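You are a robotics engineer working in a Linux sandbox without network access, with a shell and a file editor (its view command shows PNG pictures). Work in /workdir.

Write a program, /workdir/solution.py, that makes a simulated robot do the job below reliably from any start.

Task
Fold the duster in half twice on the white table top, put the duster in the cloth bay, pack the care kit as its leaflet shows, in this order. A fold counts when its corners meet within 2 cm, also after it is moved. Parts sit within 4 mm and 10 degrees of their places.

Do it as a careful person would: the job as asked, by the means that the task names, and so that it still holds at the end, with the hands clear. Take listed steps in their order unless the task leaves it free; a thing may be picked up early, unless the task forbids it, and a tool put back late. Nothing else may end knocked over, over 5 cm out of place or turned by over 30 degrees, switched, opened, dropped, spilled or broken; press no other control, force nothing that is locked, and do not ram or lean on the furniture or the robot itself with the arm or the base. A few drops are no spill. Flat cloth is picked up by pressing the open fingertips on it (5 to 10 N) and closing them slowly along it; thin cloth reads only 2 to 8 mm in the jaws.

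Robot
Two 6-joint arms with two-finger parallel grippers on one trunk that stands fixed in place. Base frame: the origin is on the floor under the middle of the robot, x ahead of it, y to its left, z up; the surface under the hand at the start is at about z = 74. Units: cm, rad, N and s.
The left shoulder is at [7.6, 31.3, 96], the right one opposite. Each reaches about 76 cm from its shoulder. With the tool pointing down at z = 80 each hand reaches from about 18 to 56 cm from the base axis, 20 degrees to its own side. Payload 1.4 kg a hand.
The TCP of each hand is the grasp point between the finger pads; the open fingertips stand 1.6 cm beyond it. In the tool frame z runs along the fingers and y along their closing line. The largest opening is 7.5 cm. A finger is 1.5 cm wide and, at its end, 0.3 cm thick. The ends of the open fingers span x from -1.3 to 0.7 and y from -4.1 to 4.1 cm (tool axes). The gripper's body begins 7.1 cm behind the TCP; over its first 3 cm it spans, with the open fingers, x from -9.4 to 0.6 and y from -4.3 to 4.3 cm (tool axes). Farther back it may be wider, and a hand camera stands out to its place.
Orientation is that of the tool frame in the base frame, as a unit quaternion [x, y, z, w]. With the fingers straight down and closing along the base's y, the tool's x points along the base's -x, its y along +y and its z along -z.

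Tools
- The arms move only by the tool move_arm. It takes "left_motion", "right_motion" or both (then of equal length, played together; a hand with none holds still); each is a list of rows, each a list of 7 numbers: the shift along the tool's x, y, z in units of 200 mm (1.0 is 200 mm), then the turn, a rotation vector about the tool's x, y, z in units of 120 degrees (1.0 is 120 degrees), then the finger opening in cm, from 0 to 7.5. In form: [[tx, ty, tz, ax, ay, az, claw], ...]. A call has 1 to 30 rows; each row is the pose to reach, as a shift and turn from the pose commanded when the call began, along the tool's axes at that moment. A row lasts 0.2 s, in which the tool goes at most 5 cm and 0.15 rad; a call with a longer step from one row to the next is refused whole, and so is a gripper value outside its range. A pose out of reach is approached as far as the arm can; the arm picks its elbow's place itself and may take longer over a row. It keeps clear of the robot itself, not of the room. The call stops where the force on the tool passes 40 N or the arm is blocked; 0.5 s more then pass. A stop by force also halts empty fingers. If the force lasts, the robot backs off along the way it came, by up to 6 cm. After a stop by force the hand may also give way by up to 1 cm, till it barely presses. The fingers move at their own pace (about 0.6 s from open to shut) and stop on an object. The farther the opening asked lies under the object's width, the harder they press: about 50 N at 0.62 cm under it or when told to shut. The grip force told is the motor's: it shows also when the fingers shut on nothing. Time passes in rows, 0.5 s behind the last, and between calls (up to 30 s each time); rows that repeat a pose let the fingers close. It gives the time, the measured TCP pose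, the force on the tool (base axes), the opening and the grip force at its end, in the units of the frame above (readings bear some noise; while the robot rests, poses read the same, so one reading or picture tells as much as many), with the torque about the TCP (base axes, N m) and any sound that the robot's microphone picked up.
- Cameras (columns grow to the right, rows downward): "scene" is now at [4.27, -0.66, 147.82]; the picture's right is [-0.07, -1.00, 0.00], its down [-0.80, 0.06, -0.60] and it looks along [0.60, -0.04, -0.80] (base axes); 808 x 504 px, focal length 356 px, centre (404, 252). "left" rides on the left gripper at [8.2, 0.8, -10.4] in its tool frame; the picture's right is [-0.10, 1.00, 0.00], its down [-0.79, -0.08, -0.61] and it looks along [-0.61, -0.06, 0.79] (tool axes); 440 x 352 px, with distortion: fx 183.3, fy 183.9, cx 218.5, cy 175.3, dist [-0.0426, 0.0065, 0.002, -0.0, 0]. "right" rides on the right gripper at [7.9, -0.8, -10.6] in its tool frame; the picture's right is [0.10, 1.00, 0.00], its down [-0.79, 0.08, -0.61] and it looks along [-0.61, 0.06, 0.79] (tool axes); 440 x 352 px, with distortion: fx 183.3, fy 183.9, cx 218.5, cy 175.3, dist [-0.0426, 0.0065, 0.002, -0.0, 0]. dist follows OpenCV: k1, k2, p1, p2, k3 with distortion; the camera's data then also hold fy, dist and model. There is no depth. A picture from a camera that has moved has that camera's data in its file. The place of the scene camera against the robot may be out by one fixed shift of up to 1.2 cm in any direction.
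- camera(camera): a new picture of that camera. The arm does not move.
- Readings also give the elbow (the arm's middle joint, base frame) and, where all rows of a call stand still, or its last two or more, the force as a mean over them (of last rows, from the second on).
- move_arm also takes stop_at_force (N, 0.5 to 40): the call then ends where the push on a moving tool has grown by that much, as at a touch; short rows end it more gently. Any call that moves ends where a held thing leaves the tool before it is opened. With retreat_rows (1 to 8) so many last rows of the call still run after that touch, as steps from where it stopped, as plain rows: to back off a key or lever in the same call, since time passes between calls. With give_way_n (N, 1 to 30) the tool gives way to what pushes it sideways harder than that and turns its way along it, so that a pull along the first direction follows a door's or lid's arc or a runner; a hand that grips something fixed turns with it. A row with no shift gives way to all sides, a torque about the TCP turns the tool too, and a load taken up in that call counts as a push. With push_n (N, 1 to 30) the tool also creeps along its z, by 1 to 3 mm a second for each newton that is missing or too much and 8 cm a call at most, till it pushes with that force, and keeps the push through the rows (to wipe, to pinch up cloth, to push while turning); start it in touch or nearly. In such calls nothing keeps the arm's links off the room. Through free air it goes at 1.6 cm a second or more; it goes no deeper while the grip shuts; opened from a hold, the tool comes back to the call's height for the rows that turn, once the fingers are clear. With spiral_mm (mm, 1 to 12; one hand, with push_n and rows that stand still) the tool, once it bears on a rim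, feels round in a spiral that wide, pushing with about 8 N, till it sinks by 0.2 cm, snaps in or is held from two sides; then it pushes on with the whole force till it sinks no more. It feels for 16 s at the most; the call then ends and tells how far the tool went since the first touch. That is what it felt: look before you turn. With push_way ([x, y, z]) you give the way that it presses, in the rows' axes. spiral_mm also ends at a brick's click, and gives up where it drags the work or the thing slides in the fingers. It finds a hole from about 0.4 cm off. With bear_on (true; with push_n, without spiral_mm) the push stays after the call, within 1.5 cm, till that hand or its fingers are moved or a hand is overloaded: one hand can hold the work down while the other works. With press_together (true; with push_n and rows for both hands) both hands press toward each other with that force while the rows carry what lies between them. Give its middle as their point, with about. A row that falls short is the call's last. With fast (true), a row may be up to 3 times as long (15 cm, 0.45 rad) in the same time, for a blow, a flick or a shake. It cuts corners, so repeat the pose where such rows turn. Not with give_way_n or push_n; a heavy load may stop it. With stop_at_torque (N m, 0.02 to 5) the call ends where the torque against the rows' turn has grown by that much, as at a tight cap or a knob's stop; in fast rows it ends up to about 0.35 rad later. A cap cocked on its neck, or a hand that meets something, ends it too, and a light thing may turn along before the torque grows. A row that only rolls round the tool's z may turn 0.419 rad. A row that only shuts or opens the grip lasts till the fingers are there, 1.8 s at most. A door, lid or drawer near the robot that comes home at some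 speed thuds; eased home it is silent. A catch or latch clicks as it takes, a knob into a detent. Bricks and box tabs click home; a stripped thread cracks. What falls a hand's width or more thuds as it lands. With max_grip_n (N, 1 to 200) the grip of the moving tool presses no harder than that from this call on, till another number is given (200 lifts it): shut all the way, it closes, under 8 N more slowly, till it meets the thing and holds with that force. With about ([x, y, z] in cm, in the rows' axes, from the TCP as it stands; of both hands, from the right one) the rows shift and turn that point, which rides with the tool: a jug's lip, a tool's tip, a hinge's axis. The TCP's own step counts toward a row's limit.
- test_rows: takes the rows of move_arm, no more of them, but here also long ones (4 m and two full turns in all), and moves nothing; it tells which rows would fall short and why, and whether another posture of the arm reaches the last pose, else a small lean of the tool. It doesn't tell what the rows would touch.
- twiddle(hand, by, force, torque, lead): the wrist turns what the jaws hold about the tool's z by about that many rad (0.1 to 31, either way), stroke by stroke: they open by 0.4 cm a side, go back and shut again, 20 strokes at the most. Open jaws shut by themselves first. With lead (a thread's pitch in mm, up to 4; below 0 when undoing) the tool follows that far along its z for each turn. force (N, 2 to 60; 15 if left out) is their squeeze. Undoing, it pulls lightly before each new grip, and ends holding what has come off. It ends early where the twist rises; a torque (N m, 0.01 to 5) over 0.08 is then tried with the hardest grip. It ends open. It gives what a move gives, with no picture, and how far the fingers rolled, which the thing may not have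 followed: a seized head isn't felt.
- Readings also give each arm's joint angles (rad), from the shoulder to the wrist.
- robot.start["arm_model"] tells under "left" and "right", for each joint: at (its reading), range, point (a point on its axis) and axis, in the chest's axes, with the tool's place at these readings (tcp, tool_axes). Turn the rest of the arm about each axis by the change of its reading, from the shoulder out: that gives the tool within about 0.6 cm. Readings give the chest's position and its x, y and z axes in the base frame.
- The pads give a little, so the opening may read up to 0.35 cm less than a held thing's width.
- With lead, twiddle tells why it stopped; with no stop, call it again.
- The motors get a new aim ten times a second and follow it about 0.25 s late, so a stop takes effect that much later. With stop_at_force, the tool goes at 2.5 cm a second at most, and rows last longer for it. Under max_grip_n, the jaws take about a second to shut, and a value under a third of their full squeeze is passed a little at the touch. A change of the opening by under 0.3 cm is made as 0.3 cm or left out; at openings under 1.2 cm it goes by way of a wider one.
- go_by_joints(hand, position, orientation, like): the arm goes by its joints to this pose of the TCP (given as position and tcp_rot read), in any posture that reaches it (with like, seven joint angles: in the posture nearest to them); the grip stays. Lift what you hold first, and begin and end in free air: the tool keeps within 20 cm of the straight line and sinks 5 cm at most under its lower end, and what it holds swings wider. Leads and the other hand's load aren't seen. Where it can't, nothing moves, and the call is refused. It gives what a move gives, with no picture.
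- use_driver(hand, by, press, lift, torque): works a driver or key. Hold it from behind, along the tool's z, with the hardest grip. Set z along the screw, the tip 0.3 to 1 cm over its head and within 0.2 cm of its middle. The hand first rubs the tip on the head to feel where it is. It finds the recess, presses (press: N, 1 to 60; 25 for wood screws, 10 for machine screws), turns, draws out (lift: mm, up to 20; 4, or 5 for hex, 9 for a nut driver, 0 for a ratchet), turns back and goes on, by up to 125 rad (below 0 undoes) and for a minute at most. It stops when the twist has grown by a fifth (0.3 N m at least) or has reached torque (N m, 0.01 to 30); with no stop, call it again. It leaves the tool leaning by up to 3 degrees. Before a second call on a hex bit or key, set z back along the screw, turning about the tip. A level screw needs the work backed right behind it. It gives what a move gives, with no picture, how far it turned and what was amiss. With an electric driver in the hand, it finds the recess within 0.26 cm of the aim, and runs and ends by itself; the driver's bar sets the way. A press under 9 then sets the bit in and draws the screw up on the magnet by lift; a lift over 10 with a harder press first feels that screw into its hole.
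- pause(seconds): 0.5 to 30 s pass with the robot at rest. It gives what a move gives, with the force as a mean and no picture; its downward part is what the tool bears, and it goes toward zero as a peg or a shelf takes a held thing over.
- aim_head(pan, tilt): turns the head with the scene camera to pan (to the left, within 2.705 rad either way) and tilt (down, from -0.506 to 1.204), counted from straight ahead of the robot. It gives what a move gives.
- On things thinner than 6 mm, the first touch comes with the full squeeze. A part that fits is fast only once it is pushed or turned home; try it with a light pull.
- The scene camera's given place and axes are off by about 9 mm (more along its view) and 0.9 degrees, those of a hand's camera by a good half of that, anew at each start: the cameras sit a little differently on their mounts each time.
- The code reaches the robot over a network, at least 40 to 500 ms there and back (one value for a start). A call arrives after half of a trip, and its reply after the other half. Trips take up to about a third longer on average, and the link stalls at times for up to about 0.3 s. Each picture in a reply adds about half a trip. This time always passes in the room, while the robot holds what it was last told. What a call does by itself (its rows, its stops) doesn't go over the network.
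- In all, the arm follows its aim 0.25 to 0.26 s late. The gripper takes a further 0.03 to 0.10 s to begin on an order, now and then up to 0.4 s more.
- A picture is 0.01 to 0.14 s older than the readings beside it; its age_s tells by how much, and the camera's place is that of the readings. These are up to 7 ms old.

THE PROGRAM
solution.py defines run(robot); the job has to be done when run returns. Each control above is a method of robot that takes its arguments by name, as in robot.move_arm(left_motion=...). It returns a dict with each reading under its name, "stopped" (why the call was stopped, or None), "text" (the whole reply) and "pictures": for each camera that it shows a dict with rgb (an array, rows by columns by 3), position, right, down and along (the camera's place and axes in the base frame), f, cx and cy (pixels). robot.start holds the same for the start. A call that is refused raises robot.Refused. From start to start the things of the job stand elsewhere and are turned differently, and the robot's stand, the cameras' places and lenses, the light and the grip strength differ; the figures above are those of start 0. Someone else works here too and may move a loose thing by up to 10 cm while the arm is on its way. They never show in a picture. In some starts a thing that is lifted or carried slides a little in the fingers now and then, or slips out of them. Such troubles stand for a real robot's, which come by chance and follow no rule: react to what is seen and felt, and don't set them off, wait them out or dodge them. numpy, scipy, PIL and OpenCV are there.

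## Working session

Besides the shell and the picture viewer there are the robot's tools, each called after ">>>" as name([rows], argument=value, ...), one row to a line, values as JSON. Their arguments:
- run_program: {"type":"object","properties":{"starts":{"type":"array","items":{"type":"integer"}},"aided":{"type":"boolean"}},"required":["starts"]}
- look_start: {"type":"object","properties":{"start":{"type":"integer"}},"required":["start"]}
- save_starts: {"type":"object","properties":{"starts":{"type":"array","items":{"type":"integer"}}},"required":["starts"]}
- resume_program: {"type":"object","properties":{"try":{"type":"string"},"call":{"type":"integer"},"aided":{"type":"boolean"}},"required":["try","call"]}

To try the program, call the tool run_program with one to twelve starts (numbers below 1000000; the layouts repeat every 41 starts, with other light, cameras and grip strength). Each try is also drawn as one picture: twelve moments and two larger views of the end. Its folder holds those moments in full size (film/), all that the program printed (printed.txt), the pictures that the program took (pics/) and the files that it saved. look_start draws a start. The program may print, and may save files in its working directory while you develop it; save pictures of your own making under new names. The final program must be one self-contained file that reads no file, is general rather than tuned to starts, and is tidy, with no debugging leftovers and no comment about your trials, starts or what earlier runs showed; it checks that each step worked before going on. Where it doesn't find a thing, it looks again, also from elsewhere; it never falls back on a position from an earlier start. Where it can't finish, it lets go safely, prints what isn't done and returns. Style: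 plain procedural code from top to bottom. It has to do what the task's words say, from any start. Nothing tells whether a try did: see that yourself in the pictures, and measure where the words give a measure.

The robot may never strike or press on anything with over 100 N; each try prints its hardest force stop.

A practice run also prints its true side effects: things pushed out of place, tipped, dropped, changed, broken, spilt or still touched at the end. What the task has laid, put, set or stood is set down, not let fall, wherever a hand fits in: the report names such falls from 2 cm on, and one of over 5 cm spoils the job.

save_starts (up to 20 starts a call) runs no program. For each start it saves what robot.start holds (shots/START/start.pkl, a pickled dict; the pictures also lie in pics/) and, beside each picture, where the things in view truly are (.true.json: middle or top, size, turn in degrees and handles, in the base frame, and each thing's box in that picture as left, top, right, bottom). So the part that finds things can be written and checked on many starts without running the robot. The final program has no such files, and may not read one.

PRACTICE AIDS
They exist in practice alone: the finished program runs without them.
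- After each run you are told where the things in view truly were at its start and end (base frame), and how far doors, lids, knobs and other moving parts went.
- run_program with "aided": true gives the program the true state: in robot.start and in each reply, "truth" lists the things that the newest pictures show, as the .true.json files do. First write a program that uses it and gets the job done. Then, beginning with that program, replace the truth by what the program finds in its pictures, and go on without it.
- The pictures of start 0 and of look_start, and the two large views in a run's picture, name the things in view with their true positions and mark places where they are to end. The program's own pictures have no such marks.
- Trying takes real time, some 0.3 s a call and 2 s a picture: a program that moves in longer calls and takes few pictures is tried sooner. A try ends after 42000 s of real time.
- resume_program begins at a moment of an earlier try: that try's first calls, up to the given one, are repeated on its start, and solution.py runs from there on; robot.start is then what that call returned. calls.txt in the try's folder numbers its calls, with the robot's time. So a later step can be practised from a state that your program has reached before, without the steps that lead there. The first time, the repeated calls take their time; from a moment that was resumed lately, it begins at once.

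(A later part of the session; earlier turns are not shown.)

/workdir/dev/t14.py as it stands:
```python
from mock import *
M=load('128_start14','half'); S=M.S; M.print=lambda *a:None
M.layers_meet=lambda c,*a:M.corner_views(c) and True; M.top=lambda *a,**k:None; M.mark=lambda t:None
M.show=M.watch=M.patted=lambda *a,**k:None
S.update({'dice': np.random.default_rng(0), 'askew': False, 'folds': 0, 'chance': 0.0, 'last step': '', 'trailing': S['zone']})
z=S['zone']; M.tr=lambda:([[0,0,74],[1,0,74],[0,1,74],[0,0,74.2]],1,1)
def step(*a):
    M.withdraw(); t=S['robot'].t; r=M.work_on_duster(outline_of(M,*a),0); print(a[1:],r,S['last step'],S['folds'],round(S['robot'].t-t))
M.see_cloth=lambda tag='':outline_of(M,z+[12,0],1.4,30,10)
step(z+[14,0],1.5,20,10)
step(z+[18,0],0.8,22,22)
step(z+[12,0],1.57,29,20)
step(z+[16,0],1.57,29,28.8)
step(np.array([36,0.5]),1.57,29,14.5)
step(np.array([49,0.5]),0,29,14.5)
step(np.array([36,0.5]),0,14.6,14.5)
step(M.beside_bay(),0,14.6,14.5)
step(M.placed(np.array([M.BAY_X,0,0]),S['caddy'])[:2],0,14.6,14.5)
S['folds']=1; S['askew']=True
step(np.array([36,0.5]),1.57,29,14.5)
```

```bash
cd /workdir/dev; sed -n 520,1100p e_cloth.py
```

```text
                      for spot, height in stations]}

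    carry_cloth({hand: [raised(S["aim"][hand], 8.0)] for hand in SIDE})
    carry_cloth(ways([(start + 8 * way + [2, 0], HANGS + 6), (start, HANGS + 6)]))
    stations = ((0, HANGS + 1.5), (2, HANGS - 1), (HANGS + 1, 3.5), (HANGS + 4, 0.8))
    carry_cloth(ways([(start + way * gone, height) for gone, height in stations]))
    let_go(*SIDE, wide=5.0)
    S["trailing"] = start


def by_corner(outline, corner, way):
    """Takes a square corner and the straight edge that leaves it this way round."""
    leg = leg_of(outline, corner, way, 0, 26)
    near, far = sorted(SIDE, key=lambda hand: SIDE[hand] * (leg[81] - corner["tip"])[1])
    at_corner = edge_hold(near, corner, way, 0.3, openness(outline) < 0.6)
    for k in (81, 89, 73, 95) if at_corner else ():
        spot = leg[k] + 3.0 * way * left_of(unit(leg[k + 8] - leg[k - 8]))
        holds = {near: at_corner, far: hold_at(far, spot, bearing(far, spot) + np.array([0, 0.5, -0.5, 1, -1]), 0.0)}
        if fit_together(holds):
            top("turn", pts=[hold["spot"] for hold in holds.values()], outline=outline); print("TURN", near, way)  # DEV
            turn_out(near, far, holds, way != SIDE[near])
            return True
    return False


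def end_hold(hand, end, other):
    """The plan for pinching a point that sticks out, facing the other hand's point."""
    along = other - end["tip"]
    inward = unit(end["inward"] + 0.3 * unit(along))
    return hold_at(hand, end["tip"] + OFF_TIP * inward, [angle_of(inward + weight * unit(along)) for weight in (0.5, 2, 9)],
                   pitch_for(norm(along) - 4))


def by_ends(outline, left, right):
    """Takes two points that stick out and lays the duster out between them."""
    holds = {"left": end_hold("left", left, right["tip"]), "right": end_hold("right", right, left["tip"])}
    if not fit_together(holds):
        return False
    top("ends", pts=[hold["spot"] for hold in holds.values()], outline=outline); print("ENDS")  # DEV
    take_up(holds)
    lay_out(max(norm(between_hands()) - 1, 15.0))
    let_go(*SIDE)
    return True


def by_point(outline, edge, inward):
    """One hand takes the top layer near the border and draws the duster across the zone. The other one takes the
    corner that trails, and both lay it out."""
    for hand in sorted(SIDE, key=lambda hand: norm(edge - BASE[hand][:2]) + 15 * SIDE[hand] * inward[1]):
        hold = hold_at(hand, edge + 4.2 * inward, angle_of(inward) + np.array([0, 0.5, -0.5, math.pi, 1, -1]), 0.1, 4.6)
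        if hold:
            break
    else:
        return False
    top("trail", pts=[hold["spot"]], outline=outline); print("TRAIL")  # DEV
    take_up({hand: hold})
    carry_cloth({hand: trailing_way(hand)}, 3.5)
    other, held = other_hand(hand), tip_of(hand)[:2]
    tail = max(corners_of(see_cloth("tail")), key=lambda end: norm(end["tip"] - held), default=None)
    hold = tail and norm(tail["tip"] - held) > 18 and end_hold(other, tail, held)
    if hold and gap(hand) < 0.45:
        take_up({other: hold})
        lay_out(max(norm(between_hands()) - 1, 15.0))
        let_go(*SIDE)
    else:
        let_go(hand)
        S["trailing"] = tail["tip"] if tail else S["zone"]
    return True


def near_corners(outline):
    """The corners that face the robot if the duster lies nearly square, whether they show or not; else None."""
    middle, angle, length, width = rectangle_of(outline)
    ahead = heading(wrap(angle, math.pi / 2))
    across = np.ptp(outline @ left_of(ahead))
    if openness(outline) < 0.7 or area_of(outline) < 0.85 * length * width or abs(across - CLOTH) > 1.5:
        return None
    corners = end_corners(middle + ahead * (((outline - middle) @ ahead).min() + 0.3), -ahead, across - 0.6)
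    return {hand: dict(corner, ear=math.sqrt(2) * np.linalg.norm(outline - corner["tip"], axis=1).min())
            for hand, corner in corners.items()}


def ways_to_spread(outline):
    """What the duster might be taken by: (merit, the step, its arguments)."""
    corners, middle, is_open, found = corners_of(outline), outline.mean(0), openness(outline) > 0.33, []
    for first in corners:
        from_tail, flaw = norm(first["tip"] - S["trailing"]), min(first["flaw"], 1.5)
        found.append((8 + 25 * (not is_open) + 0.5 * norm(first["tip"] - middle) - 0.2 * from_tail - 2 * flaw, by_point,
                      (first["tip"], unit(first["inward"] + unit(middle - first["tip"])))))
        for way in (1, -1):
            rough = line_of(leg_of(outline, first, way, 1, 21))[2]
            if flaw < 1 and rough < 0.55 and is_open:
                found.append((39 - 8 * flaw - 0.3 * from_tail - 10 * rough, by_corner, (first, way)))
        for second in corners:
            between, along = first["tip"] - second["tip"], (second["index"] - first["index"]) % len(outline) * SPACING
            length, flaws = norm(between), (flaw, min(second["flaw"], 1.5))
            if unit(between)[1] > 0.5 and length > 17:
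                merit = min(length, 28) - 4 * sum(flaws) - 0.3 * (first["tip"] + second["tip"] - 2 * middle)[0]
                found.append((merit - 10 * (along > length + 8 and openness(outline) > 0.6), by_ends, (first, second)))
                if max(flaws) < 1.1 and 24.5 < length < CLOTH + 1.4 and 21 < along < length + 1.5 and openness(outline) > 0.45:
                    merit = 65 if length > CLOTH - 1.2 else 40
                    found.append((merit - sum(flaws), by_edge, ({"left": first, "right": second},)))
    if near_corners(outline):
        found.append((52, by_edge, (near_corners(outline),)))
    for k in range(0, len(outline), 16):
        found.append((0.0, by_point, (outline[k - 4], left_of(unit(outline[k] - outline[k - 8])))))
    return found


def spread_more(outline, chance):
    """Makes the most promising step towards a duster that hangs by one hem; chance varies the choice."""
    def rank(way):
        return chance * S["dice"].normal() - way[0] + 15 * (way[1] is not by_corner and way[1].__name__ == S["last step"])

    for _, step, arguments in sorted(ways_to_spread(outline), key=rank):
        if step(outline, *arguments):
            S["last step"] = step.__name__
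            return
    raise Failed("the duster lies out of reach")


# ---------------------------------------------------------------- folding

# How far short of the far end, and how high, the hands pass as they lay half of the duster down and turn back over it.
FOLDING = [(1, HANGS - 0.9), (5, 23), (10.5, 20), (15, 17.3), (18.3, 14.5), (16, 11), (13, 9.2), (9.5, 6.3, 0.3 * TRAIL)]


def end_corners(end, outward, width):
    """By hand, the corners of an end of this width as they should be."""
    along = left_of(outward) * np.sign(outward[0])
    return {hand: {"tip": end + side * width / 2 * along, "inward": unit(-outward - side * along), "legs": 7.0}
            for hand, side in SIDE.items()}


def open_along(way, steps, hands=tuple(SIDE)):
    """Lets go of what was laid down going this way. The fingers on that side keep their place while the others open;
    each step gives the opening, and how far the hands have gone on and up."""
    start, frames = {hand: S["aim"][hand] for hand in hands}, []
    for opening, ahead, up in steps:
        frames.append({})
        for hand, (p, R) in start.items():
            tip = placed(TIP, (p, R)) + R[:, 1] * np.sign(R[:2, 1] @ -way) * opening / 2 + at(way * ahead, up)
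            frames[-1][hand] = (*holding(hand, tip[:2], tip[2] - S["felt table"][hand], R), opening)
    play(frames)


def slip_off(way, reach=5.0):
    """The fingers open a little as they go on, so that the hem unrolls between them and slides out."""
    steps = [(0.7, 0.6, 0)] + [(1.5, ahead, 0) for ahead in np.arange(1.4, reach, 0.67)]
    open_along(way, steps + [(3.0, reach + 0.3, 1.0), (4.5, reach + 0.3, 3.5)])


def lay_on(far, span):
    """Lays the hem that the hands hold on the far corners. Gives these as last seen."""
    ahead = -left_of(unit(far["left"]["tip"] - far["right"]["tip"]))
    for stations in ([(HELD + 3.0, 3.1, TRAIL)] * 2, [(HELD + 0.8, 1.6, TRAIL)] + [(HELD, 1.1, TRAIL)] * 2):
        ends = {hand: corner["tip"] + (S["aim"][hand][0] - S["pose"][hand][0])[:2] * [0, 1] for hand, corner in far.items()}
        carry_cloth(facing((ends["left"] + ends["right"]) / 2, ahead, span, stations), 1.2)
        if len(stations) == 2:
            far = {hand: corner_in(look(hand), dict(corner, legs=4.75), 1.5, CLOTH_Z + 0.2) or corner for hand, corner in far.items()}
    for hand in SIDE: keep(look(hand), "down"); print("DOWN", hand, "tip-far", (tip_of(hand)[:2] - far[hand]["tip"]) @ np.array([ahead, left_of(ahead)]).T, tr() and [(np.array(c) + at(gauge(), 0) - tip_of(hand)).round(1).tolist() for c in tr()[0] if norm(c - tip_of(hand)) < 7])  # DEV
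    slip_off(ahead)
    return far, ahead


def pat(corners):
    """A pinch leaves a corner curled. The shut fingertips brush these corners outwards and hold them flat."""
    def poses(inside, height):
        return {hand: holding(hand, corner["tip"] + inside * corner["inward"], levels[hand] + height, tool(-0.5 * SIDE[hand]))
                for hand, corner in corners.items()}

    def run_through(stations, step):
        play(rows_through([{hand: (*pose, 0.0) for hand, pose in poses(*station).items()} for station in stations], step))

    levels = {hand: level_at(corner["tip"]) for hand, corner in corners.items()}
    S["grip"].update({hand: 0.0 for hand in corners})
    travel({hand: [pose] for hand, pose in poses(5.5, 4.0).items()})
    run_through([(5.5, 1.2)] + [(5.5, -0.4)] * 3, 1.0)
    levels = {hand: tip_of(hand)[2] - S["felt table"][hand] for hand in corners}
    print("   pat levels", levels, [S["last"][hand + "_ft_force"] for hand in corners])  # DEV
    run_through([(5.5, 0.9), (5.5, 0.7), (0.8, 0.6)], 0.7)
    patted("swept", corners)  # DEV
    run_through([(0.8, 1.5), (2.5, 4.0)], 1.5)
    corners = {hand: corner_in(look(hand), corner, 3.0, CLOTH_Z + level_at(corner["tip"])) or corner for hand, corner in corners.items()}
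    run_through([(1.3, 2.5)] + [(0.8, -0.6)] * 15, 1.0)
    patted("held", corners)  # DEV
    run_through([(0.8, 1.0), (1.5, 4.0)], 1.5)
    patted("free", corners)  # DEV


def first_fold(span):
    """With a hem in the hands: hangs the duster, lays its lower half down towards the robot and the hem on its far
    end. Tells whether that end came to lie flat; if not, the hands still hold the duster."""
    end = np.array([max(43.0, S["zone"][0] + 14.5), max(0.5, S["zone"][1])])
    carry_cloth(abreast(hanging_stations(end[0] + 8 - S["zone"][0]), span))
    carry_cloth(facing(end, heading(0), span, [(-8, HANGS + 2)] + [(-8, HANGS + 0.8)] * 4 + FOLDING), 1.5)
    far = {hand: corner_in(look(hand), corner, 4.0) for hand, corner in end_corners(end, heading(0), CLOTH).items()}
    between = all(far.values()) and far["left"]["tip"] - far["right"]["tip"]
    print("FAR", between, norm(between), tr())  # DEV
    if abs(norm(between) - CLOTH - 0.3) > 1.3 or min(corner["fit"] for corner in far.values()) < 0.72:
        return False
    far, ahead = lay_on(far, span)
    S["folds"] = 1
    for hand in SIDE: keep(look(hand), "laid" + hand)  # DEV
    print("LAID", strip_err(ahead))  # DEV
    pat(far)
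    S["askew"] = not layers_meet(far, 1.8, 1.9)
    return True


def unfold(outline):
    """Takes the top layer of a first fold that has gone wrong and lays the duster out again."""
    middle, angle, length, width = rectangle_of(outline)
    ahead = heading(angle + math.pi / 2)
    holds = {hand: corner_hold(hand, corner, -SIDE[hand], pitch_for(length - 5), 2.5, 6.6, -2.0)
             for hand, corner in end_corners(middle + ahead * width / 2, ahead, length).items()}
    print("UNFOLD")  # DEV
    if fit_together(holds):
        take_up(holds)
        lay_out(norm(between_hands()), HANGS - 2.2)
        smooth_far_hem()


def turn_strip(outline):
    """Presses both hands on the duster that is folded once and turns it on the table till it points ahead."""
    middle, first, _, _ = rectangle_of(outline)
    goal, frames = np.array([max(49.0, S["zone"][0] + 17), -1.5]), []
    for share in [0] * 5 + list(np.linspace(0, 1, 20)) + [1] * 2:
        angle, centre = first - share * (first + 0.08 * np.sign(first)), middle + share * (goal - middle)
        frames.append({hand: holding(hand, centre - side * 9 * heading(angle), 0.5, rot([-0.3 * side * math.cos(angle), 0, 0])
                                     @ tool(angle + 0.455 - 0.925 * side)) for hand, side in SIDE.items()})
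    S["grip"].update({hand: 0.0 for hand in SIDE})
    approach({hand: raised(pose, 4.0) for hand, pose in frames[0].items()})
    if play(rows_through([{hand: (*raised(pose, up), 0.0) for hand, pose in frames[0].items()} for up in (1.5, 0.3, 0.3)], 2.0)):
        press([{hand: (p - at(give_of(hand, (p, R)), 0) * min(k / 4, 1), R, 0.0) for hand, (p, R) in frame.items()}
               for k, frame in enumerate(frames)], 4)
    travel({hand: [(S["aim"][hand][0] + [0, side, 3.0], S["aim"][hand][1])] for hand, side in SIDE.items()}, 2.0)


def at_hem(ahead, trail, pitch):
    return rot(at(left_of(ahead) * trail, 0)) @ tool(angle_of(ahead) - math.pi / 2, pitch)


def at_crease(ahead, trail, yaw):
    return rot(at(left_of(ahead) * trail, 0)) @ rot(at(0.45 * ahead, 0)) @ tool(angle_of(ahead) + yaw)


def take_both_layers(corners, ahead):
    """Takes the near end of the strip. A scoop would leave the lower of the two loose corners lying. So the right hand
    lifts the crease, and the left one slides a finger under both hems beside the corners that still lie."""
    def crease_up(share):
        spot = crease + share ** 2 * (3.0 * ahead + 3.0 * along)
        return holding("right", spot, 8.4 * share, at_crease(ahead, 0.4 * share ** 2, 0.0), ahead)

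    def under_hem(depth, height, opening=6.0):
        R = at_hem(ahead, -0.6, 0.6)
        lower_tip = at(corner + depth * ahead - 3.7 * along, TABLE_Z + height) + behind
        return lower_tip + R[:, 1] * np.sign(R[:2, 1] @ ahead) * opening / 2 - R @ TIP, R, float(opening)

    along, corner, behind = left_of(ahead), corners["left"]["tip"], np.zeros(3)
    hold = corner_hold("right", corners["right"], 1, 0.12, 2.7, 2.6)
    if hold is None:
        raise LostHold
    corner = corner + take_up({"right": hold}, layers=2)["right"]["corner"]["tip"] - corners["right"]["tip"]
    crease, S["grip"]["left"] = tip_of("right")[:2], 6.0
    carry_cloth({"right": [crease_up(share) for share in (0.35, 0.6, 0.8, 1, 1)]}, 1.0)
    outline = see_cloth("tent")
    moved = max(outline[np.linalg.norm(outline - corner, axis=1) < 5], default=corner,
                key=lambda point: point @ (0.38 * along - 0.92 * ahead)) - corner
    corner = corner + along * (moved @ along) + ahead * np.clip(moved @ ahead - 0.55, -2.0, 0.6)
    print("TENT", (corner - corners["left"]["tip"]) @ np.array([ahead, along]).T, tr() and sorted([((np.array(c[:2]) + gauge() - corner) @ np.array([ahead, along]).T).round(1).tolist() for c in tr()[0]], key=norm)[:2])  # DEV
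    p, R, _ = under_hem(-1.5, 4.0)
    approach({"left": (p + at(5 * along, 0), R)})
    play(rows_through([{"left": under_hem(-1.5, height)} for height in (3.5, 2.0, 2.0, 2.0)], 1.0))
    behind = np.clip(S["aim"]["left"][0] - S["pose"]["left"][0], -1.5, 1.5)
    print("behind", behind); show("ready", ahead)  # DEV
    play(rows_through([{"left": under_hem(depth, 1.1)} for depth in (-0.7, 1.6, 1.6)], 0.8))
    show("in", ahead)  # DEV
    for height in (1.1, 1.6):
        if play([{"left": under_hem(1.6, height, opening)} for opening in (*np.arange(gap("left"), 0.6, -0.4), 0, 0, 0)]):
            break
    show("shut", ahead)  # DEV
    if not all(map(has_cloth, SIDE)) or gap("left") > 0.3:
        play(rows_through([{"left": under_hem(-3, 4.0, 3.0)}], 0.5))
        travel({"right": [crease_up(share) for share in (0.8, 0.6, 0.4, 0.15)]}, 1.0)
        raise LostHold


def with_strip(corner, span, stations):
    """The ways of the hands that hold the strip's end, through stations: how far short of this far left corner, how
    high, and how much the fingers trail. The twist of the crease in the right hand takes up some cloth."""
    ahead = heading(angle_of(corner["inward"]) + 0.75 * math.pi)
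    twist = max(-1.1, -1.2 - angle_of(ahead))
    left = corner["tip"] - 4.2 * left_of(ahead)
    right = left - span * left_of(ahead)
    return {"left": [holding("left", left - short * ahead, height, at_hem(ahead, trail, 0.3), ahead)
                     for short, height, trail in stations],
            "right": [holding("right", right - short * ahead, 0.85 * height, at_crease(ahead, max(trail, 0.4), twist), ahead)
                      for short, height, trail in stations]}


def second_fold(outline):
    """Folds the strip into a square: takes its near end, draws the strip into reach, and lays that end on the far one."""
    middle, angle, length, width = rectangle_of(outline)
    ahead = heading(angle)
    corners = end_corners(middle - ahead * length / 2, -ahead, width)
    set_layers(ahead); S["P0"] = corners["left"]["tip"]; print("START", layers(ahead))  # DEV
    take_both_layers(corners, ahead)
    S["askew"], span = True, norm(tip_of("left") - tip_of("right")) + TAUT
    drawn = max(42.0, S["zone"][0] + 14) - corners["left"]["tip"][0]
    far = {"tip": corners["left"]["tip"] + drawn * ahead, "inward": heading(angle - 0.75 * math.pi), "legs": 4.75}
    carry_cloth(with_strip(far, span, [(drawn - 4, 6.5, -0.2), (13, 12.5, 0), (18.5, 15.8, 0)]), 1.5)
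    for reach, stations in ((7.0, [(16, 11.8, 0), (12, 10.2, 0.1), (8.5, 7.6, 0.35)]), (2.5, [(4.7, 4.2, TRAIL)] * 2),
                            (1.5, [(2.4, 2.4, TRAIL)] + [(2.2, 1.4, TRAIL)] * 2)):
        show("lay", ahead)  # DEV
        seen = corner_in(look("left"), far, reach, CLOTH_Z + 0.3)
        far = seen or far
        behind = (S["aim"]["left"][0] - S["pose"]["left"][0])[:2] * [0, 1]
        carry_cloth(with_strip(dict(far, tip=far["tip"] + behind), span, stations), 1.3)
    show("down", ahead)  # DEV
    ahead = heading(angle_of(far["inward"]) + 0.75 * math.pi)
    open_along(ahead, [(0.8, 0.4, 0), (1.6, 1, 0), (2.4, 1.6, 0), (3.2, 2.2, 0.2), (4, 3, 0.6), (4, 3.5, 1.6), (4, 3.8, 3), (4, 3.8, 4)])
    S.update({"folds": 2, "open corner": angle_of(-far["inward"])})
    keep(look("left"), "Lreleased"); print("RELEASED", layers(ahead))  # DEV
    withdraw(["right"])
    S["askew"] = not layers_meet({"left": far}, 2.1, 2.2)


# ---------------------------------------------------------------- putting the duster in the bay

# The way of the fingers that tow the duster over the rim: x and y from the middle of the bay, and the height.
TOWING = [(-9.2, 14.5, 6), (-7.6, 10.7, 7), (-5.6, 6.9, 6.5), (-1.8, 1.1, 5.2), (1.2, -2.2, 3.4), (5.5, -5.9, 1.6)]


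def diagonal_of(outline):
    """The middle of the folded duster, and the way from there to its open corner."""
    middle, angle, length, width = rectangle_of(outline)
    S["open corner"] += wrap(angle + math.pi / 4 - S["open corner"], math.pi / 2)
    out = heading(S["open corner"])
    return middle, out * (width + length) / math.sqrt(8)


def from_bay(x, y):
    return placed(np.array([BAY_X + x, y, 0]), S["caddy"])[:2]


def beside_bay():
    """Where the middle of the folded duster lies before it is towed into the bay."""
    return np.maximum(from_bay(-14, 24.5), [27.0, -math.inf])


def turn_to_bay():
    """How far the folded duster has to turn for the corner where its creases meet to point at the bay."""
    return wrap(angle_of(S["caddy"][1][:, 0]) + 2.21 - S["open corner"])


def is_beside_bay(outline):
    middle, _ = diagonal_of(outline)
    return norm(middle - beside_bay()) < 4.5 and abs(turn_to_bay()) < 0.4


def slide_to_bay(outline):
    """Presses the open fingertips on the folded duster and slides it beside the bay."""
    middle, diagonal = diagonal_of(outline)
    turn = turn_to_bay()
    poses = [holding("right", middle + share * (beside_bay() - middle), 0.7,
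                     tool(bearing("right", (middle + beside_bay()) / 2) + turn * (share - 0.5)))
             for share in list(np.linspace(0, 1, 27)) + [1] * 3]
    S["grip"]["right"] = 7.0
    approach({"right": raised(poses[0], 4.0)})
    if play(rows_through([{"right": (*raised(poses[0], up), 7.0)} for up in (1.5, 0.5, 0.5)], 2.0)):
        bear_evenly({"right": poses[0]}, 4)
        p0, R0 = S["aim"]["right"]
        press([{"right": (p + p0 - poses[0][0], R0 @ poses[0][1].T @ R, 7.0)} for p, R in poses], 4)
        S["open corner"] += turn
    st("right", "slid")  # DEV
    straight("right", *raised(S["aim"]["right"], 5.0), step=1.5)


def stow(outline):
    """Scoops up the corner where both creases meet, which holds all layers alike, and tows the duster into the bay."""
    middle, diagonal = diagonal_of(outline)
    inward, depth = unit(diagonal), 5.0
    hold = hold_at("right", middle - diagonal + inward * (depth - OUTSIDE) / 2,
                   angle_of(inward) - math.pi / 2 + np.array([0, 0.2, -0.2, -0.4]), 0.1, depth + OUTSIDE,
                   {"tip": middle - diagonal, "inward": inward}, inward)
    if hold is None:
        raise LostHold
    R, turn = take_up({"right": hold}, 8, 4)["right"]["pose"][1], turn_to_bay() + 0.1
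    watch("right", "got"); print("GOT", layers(heading(S["open corner"] - math.pi / 4)))  # DEV
    way = [holding("right", tip_of("right")[:2] - 2 * inward, 3.0, R)]
    way += [holding("right", from_bay(x, y), height, rot([0, 0, turn]) @ R) for x, y, height in TOWING]
    carry_cloth({"right": way}, 1.3)
    S.update({"folds": 3, "open corner": S["open corner"] + turn})
    watch("right", "tow"); print("TOW", layers(heading(S["open corner"] - math.pi / 4)))  # DEV
    steps = [(opening, 0.8 * opening, 0) for opening in (0.6, 1.2, 1.8, 2.4, 3, 3)] + [(3, 2.4, up) for up in (1.5, 3, 5, 7)]
    open_along(-heading(S["open corner"]), steps, ["right"])


def corner_views(corners):
    """Close pictures of these corners, from outside and from so low down that the edges of the layers show."""
    poses = {}
    for hand, corner in corners.items():
        spot = corner["tip"] + 6.5 * corner["inward"]
        yaw = bearing(hand, spot) + np.clip(wrap(angle_of(corner["inward"]) - bearing(hand, spot)), -1.7, 1.7)
        poses[hand] = holding(hand, spot, 2.4 + 8 * level_at(spot), tool(yaw, 0.62 - 0.5 * level_at(spot)))
        S["grip"][hand] = OPEN
    if all(norm(pose[0] - S["aim"][hand][0]) < 12 for hand, pose in poses.items()):
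        travel({hand: [raised(pose, 1.5), pose, pose] for hand, pose in poses.items()})
    else:
        approach(poses)
    return {hand: look(hand) for hand in corners}


def edge_marks(light):
    """Where this even picture of a corner shows sharp lines; those along its rows or columns may be faint."""
    detail, marks = cv2.GaussianBlur(light, (0, 0), 1.5) - cv2.GaussianBlur(light, (0, 0), 3.2), 0
    for across, down, least in ((0.1, 0.1, 0.014), (12, 0.1, 0.011), (0.1, 12, 0.011)):
        drawn_out = cv2.GaussianBlur(detail, (0, 0), sigmaX=across, sigmaY=down)
        contrast = cv2.GaussianBlur(np.hypot(drawn_out, 3 * np.hypot(*np.gradient(drawn_out))), (0, 0), 1.5)
        crest = contrast > 0.7 * cv2.dilate(contrast, np.ones((15, 15))) * (across != down)
        marks |= np.uint8(crest & (contrast > max(least, 2.6 * np.median(contrast[100:, 100:]))))
    _, labels, sizes, _ = cv2.connectedComponentsWithStats(marks)
    return marks * (sizes[:, 2:4].max(1) > 24)[labels]


def top_corner(view, corner, z):
    """The corner of the top layer: the nearest point to the outline's corner that can be reached from well inside
    without crossing an edge."""
    legs = np.array([heading(angle_of(corner["inward"]) + side * math.pi / 4) for side in (1, -1)])
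    spots = corner["tip"] + np.dstack(np.meshgrid(*[np.arange(-2, 8, 0.05)] * 2)) @ legs
    light = np.log(np.float32(view["rgb"]) + 10) @ np.float32([0.4, 0.4, 0.2])
    marks = edge_marks(sample(light, project(view, np.dstack([spots, np.full(spots.shape[:2], z)]))))
    smooth = cv2.erode(1 - marks, np.ones((31, 31)), borderValue=0)
    smooth[:45] = smooth[:, :45] = 0
    labels = cv2.connectedComponents(smooth)[1]
    inner = labels[140:, 140:]
    if not inner.any():
        return spots[-1, -1]
    top = cv2.dilate(np.uint8(labels == np.bincount(inner[inner > 0]).argmax()), np.ones((43, 43)))
    return spots[top > 0][np.linalg.norm(spots[top > 0] - corner["tip"], axis=1).argmin()]


def layers_meet(corners, short, over=math.inf):
    """Whether at these corners the top layer ends less than short from the outline's corner, and less than over
    from where the corner is given."""
    views, meet = corner_views(corners), True
    for hand, corner in corners.items():
        z = CLOTH_Z + 0.2 + level_at(corner["tip"] + 5 * corner["inward"])
        seen = corner_in(views[hand], dict(corner, legs=6.0), 3.0, z)
        tip = seen and top_corner(views[hand], seen, z)
        meet &= bool(seen and norm(tip - seen["tip"]) < short and norm(tip - corner["tip"]) < over)
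        checked(hand, views[hand], corners, seen, tip)  # DEV
    meet = oracle(meet)  # DEV
    return meet


def open_corner(outline):
    middle, diagonal = diagonal_of(outline)
    return {"tip": middle + diagonal, "inward": -unit(diagonal)}


def is_strip(outline):
    _, _, length, width = rectangle_of(outline)
    print("is_strip", width, length, area_of(outline) / (width * length))  # DEV
    return 13.9 < width < 15.7 and 28 < length < 31.5 and area_of(outline) > 0.9 * width * length


def is_square(outline):
    _, _, length, width = rectangle_of(outline)
    print("is_square", width, length, area_of(outline) / (width * length))  # DEV
    return 13.2 < width and length < 17 and area_of(outline) > 0.77 * width * length


def is_in_bay(outline):
    return np.abs(in_caddy_frame(outline) - [BAY_X, 0]).max() < BAY_HALF + 0.6


# ---------------------------------------------------------------- the cloth's place

def choose_zone():
    """The middle of the near end of the patch of table on which the duster is spread."""
    x, y = S["table"]
    S["zone"] = np.array([max(25.0, x - 33), max(y + 1.5, -1.5)])
    S["felt table"] = {hand: TABLE_Z for hand in SIDE}


def in_zone(spots, extra=0.0):
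    x, y = (spots - S["zone"]).T
    return (x < 40 + extra) & (y < 26 + extra)


def note_duster(outline):
    (x, y), sizes, angle = cv2.minAreaRect(np.float32(outline))
    S["duster"] = ((np.array([x, y, TABLE_Z]), rot([0, 0, math.radians(angle)])), np.append(sizes, 4.4) / 2, False)


def clear_zone():
    """Stands the parts that are in the duster's way farther to the left."""
    for _ in range(16):
        check_parts()
        extra = {name: 5.0 if name == "bottle" else PARTS[name]["size"][0] / 2 - 1 for name in S["parts"]}
        names = [name for name, pose in S["parts"].items() if in_zone(pose[0][:2], extra[name])]
        names.sort(key=lambda name: (name != "bottle", norm(S["parts"][name][0][:2] - BASE["left"][:2])))
        if not any(shift_part("left", name, S["zone"] + [8, 40], lambda spots: ~in_zone(spots, extra[name] + 1.5))
                   for name in names):
            print("zone left with", names)  # DEV
            break
        park("left")
```

```bash
cd /workdir/dev; cat f_run.py l2.py x4.py; python3 t14.py 2>&1 | tail -20
```

```text
# ---------------------------------------------------------------- the job

CLOTH_STEPS = 120


def start_again(outline):
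    """Forgets the folds that have gone wrong, and notes a place where the duster has a free corner."""
    middle, angle, length, width = rectangle_of(outline)
    print("REJECTED", S["folds"], dists())  # DEV
    if S["folds"] == 1:
        S["trailing"] = middle + left_of(heading(angle)) * width / 2 - heading(angle) * length / 2
    else:
        S["trailing"] = open_corner(outline)["tip"]
    was_strip = S["folds"] == 1 and abs(angle) > 1.1 and length > 27 and width < 18
    S.update(folds=0, chance=0.0)
    if was_strip:
        unfold(outline)


def work_on_duster(outline, losses):
    """Makes the next step with the duster as it lies. Tells whether it lies folded in the bay."""
    folds, (middle, angle, _, _) = S["folds"] * (losses < 4 and not S["askew"]), rectangle_of(outline)
    if folds == 3 and is_in_bay(outline) and is_square(outline) and layers_meet({"right": open_corner(outline)}, 2.0):
        return True
    if folds == 2 and is_square(outline):
        (stow if is_beside_bay(outline) else slide_to_bay)(outline)
    elif folds == 1 and is_strip(outline):
        (turn_strip if abs(angle) > 0.2 or middle[0] < 47 else second_fold)(outline)
    elif S["folds"]:
        start_again(outline)
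    else:
        S["chance"] = min(S["chance"] + 0.5, 5.0)
        spread_more(outline, S["chance"] + 4 * losses)
    return False


def fold_and_stow():
    """Works on the duster, looking at it before each step, till it lies folded in the bay."""
    S.update({"folds": 0, "askew": False, "chance": 0.0, "last step": "", "trailing": S["zone"]})
    losses = 0
    for _ in range(CLOTH_STEPS):
        try:
            withdraw()
            outline = see_cloth("loop")
            note_duster(outline)
            each_round(outline)  # DEV
            if work_on_duster(outline, losses):
                S["duster"] = None
                return
            losses = 0
        except LostHold:
            lost()  # DEV
            lay_aside()
            losses += 1
    raise Failed("the duster does not lie folded in the cloth bay")


def get_ready():
    """Finds everything and makes room for the work."""
    survey_things(calibrate())
    S["caddy's first y"] = S["caddy"][0][1]
    choose_zone()
    park(*SIDE)
    note_duster(see_cloth())
    bring_pockets_in_reach()
    read_labels()
    park(*SIDE)


def put_caddy_back():
    slide_caddy_sideways(S["caddy's first y"])


def free_hands():
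    """After a step that could not be finished: lowers what a hand still holds till it rests, lets go and withdraws."""
    note(S["robot"].pause(seconds=0.5))
    resync(*SIDE)
    for hand in SIDE:
        if is_loaded(hand):
            lower_load(hand)
    park(*SIDE)


def attempt(what, step, *arguments):
    """Makes a step of the job. If it fails, frees the hands and says so. Tells whether it is done."""
    try:
        step(*arguments)
        return True
    except (Failed, S["robot"].Refused) as reason:
        print(f"Not done: {what} ({reason}).")
        free_hands()
        return False


def run(robot):
    begin(robot)
    if not attempt("the whole job", get_ready):
        return
    attempt("making room for the duster", clear_zone)
    attempt("folding the duster and putting it in the cloth bay", fold_and_stow)
    for name in 2 * list(PARTS):
        if name not in S["packed"]:
            attempt(f"packing the part '{name}'", pack, name)
    attempt("putting the caddy back", put_caddy_back)
    park(*SIDE)
    print("In the cloth bay:", "the folded duster." if S["duster"] is None else "nothing.", "Packed:", ", ".join(S["packed"]))

def lost():
    import traceback, sys
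    print('LOST', gap('left'), gap('right'), [f.name for f in traceback.extract_tb(sys.exc_info()[2])][1:])

def each_round(outline):
    pickle.dump((outline, tr(), gauge()), open('o%03d.pkl' % _N[0], 'wb'))
    _, angle, _, _ = rectangle_of(outline)
    if S['last']['time'] > S.setdefault('limit', S['last']['time'] + LIMIT) + 300 * (S['folds'] > 0 and not S['askew']): raise Failed('time')
    if S['folds'] == 1 and abs(angle) <= 0.2: print('TURNED', strip_err(heading(angle + math.pi / 2))); mark('turned%d' % _N[0])
    if S['folds'] == 2: mark('packet%d' % _N[0]); print('PACKET')
    if S['folds'] == 3: mark('bay%d' % _N[0]); q = in_caddy_frame(outline) - [BAY_X, 0]; print('INBAY', is_in_bay(outline), q.min(0), q.max(0))

def checked(hand, view, corners, seen, tip):
    S['far'] = corners
    if S['folds'] == 1: S.pop('layers', None)
    sample_view(view, 'chk%d%s' % (S['folds'], hand), heading(S.get('open corner', 0) - math.pi / 4))
    print('MEASURE', S['folds'], hand, seen and '%.1f %.1f' % (norm(tip - seen['tip']), norm(tip - corners[hand]['tip'])))

def oracle(meet):
    if S['folds'] == 1: print('FOLDED', strip_err(heading(0)), meet)
    print('VERDICT', S['folds'], meet, dists())
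    return meet

LIMIT = 1150

VARIANTS = [dict(lead=1.0, force=3), dict(lead=1.3, roll=0.02), dict(lead=2.2)]
V = {}
_pinch, _bear = pinch, bear_evenly

def hems(tag):
    keep(look('right'), tag)
    C = np.array(tr()[0])[S['layers']]
    S.setdefault('C0', C)
    print('HEMS', tag, 'top', (C - S['C0'])[2].round(1), 'bottom', (C - S['C0'])[3].round(1), 'tip', tip_of('right'), S['last']['right_ft_force'], S['last']['right_wrist_torque'], gap('right'))

def pinch(holds, force, lead):
    hand = 'right'; hold = holds[hand]; pose, opening = hold['pose'], hold['opening']; lead = V['lead']; force = V.get('force', force)
    play(rows_through([{hand: (*raised(pose, up), opening)} for up in (3.0, 1.2, 0.8)], 3.0))
    behind = np.clip(S["aim"][hand][0] - S["pose"][hand][0], -0.8, 0.8)
    play([{hand: (pose[0] + behind * [1, 1, 0.5] + UP * 0.5, pose[1], opening)}] * 2)
    bear_evenly({hand: pose}, force)
    hems('down')
    roll = rot(at(V.get('roll', 0) * left_of(hold['still']), 0))
    p, R = S['aim'][hand]; tip = placed(TIP, (p, R)); R = roll @ R; p = tip - R @ TIP
    opening = min(opening, gap(hand))
    shares = [0, 0] + [*np.linspace(0, 1, round(opening / 0.4) + 1), 1]
    press([{hand: (p + at(hold["still"] * (lead + share * opening / 2), -0.04 * (k + 1)), R, float(opening * (1 - share)))} for k, share in enumerate(shares)], force)
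    print('got', tip_of(hand) - placed(TIP, pose))
    hems('shut')
    play(rows_through([{hand: (*raised(S["aim"][hand], 4.0), 0.0)}] * 2, 2.0))
    hems('up'); resync('right')
    if has_cloth('right'): raise Failed

def variant(name):
    import os
    for k in range(1000):
        try: os.mkdir(f'/tmp/variant/{name}_{k}'); return k
        except FileExistsError: pass

def run(robot):
    name, tag = {460: ('185_start3', 'turned47'), 520: ('185_start9', 'turned45')}[int(round(robot.start['time'], -1))]
    V.update(VARIANTS[variant(name)])
    resume(robot, name, tag); resync('left', 'right'); print('VARIANT', V)
    try:
        second_fold(see_cloth('b'))
        withdraw(); o = see_cloth('packet'); is_square(o)
    except (LostHold, Failed):
        lost()
(1.5, 20, 10) False by_point 0 57
(0.8, 22, 22) False by_corner 0 28
(1.57, 29, 20) False by_edge 0 45
(1.57, 29, 28.8) False by_edge 1 56
(1.57, 29, 14.5) False by_edge 1 17
(0, 29, 14.5) False by_edge 2 57
(0, 14.6, 14.5) False by_edge 2 17
(0, 14.6, 14.5) False by_edge 3 26
(0, 14.6, 14.5) True by_edge 3 3
(1.57, 29, 14.5) False by_edge 0 44
```

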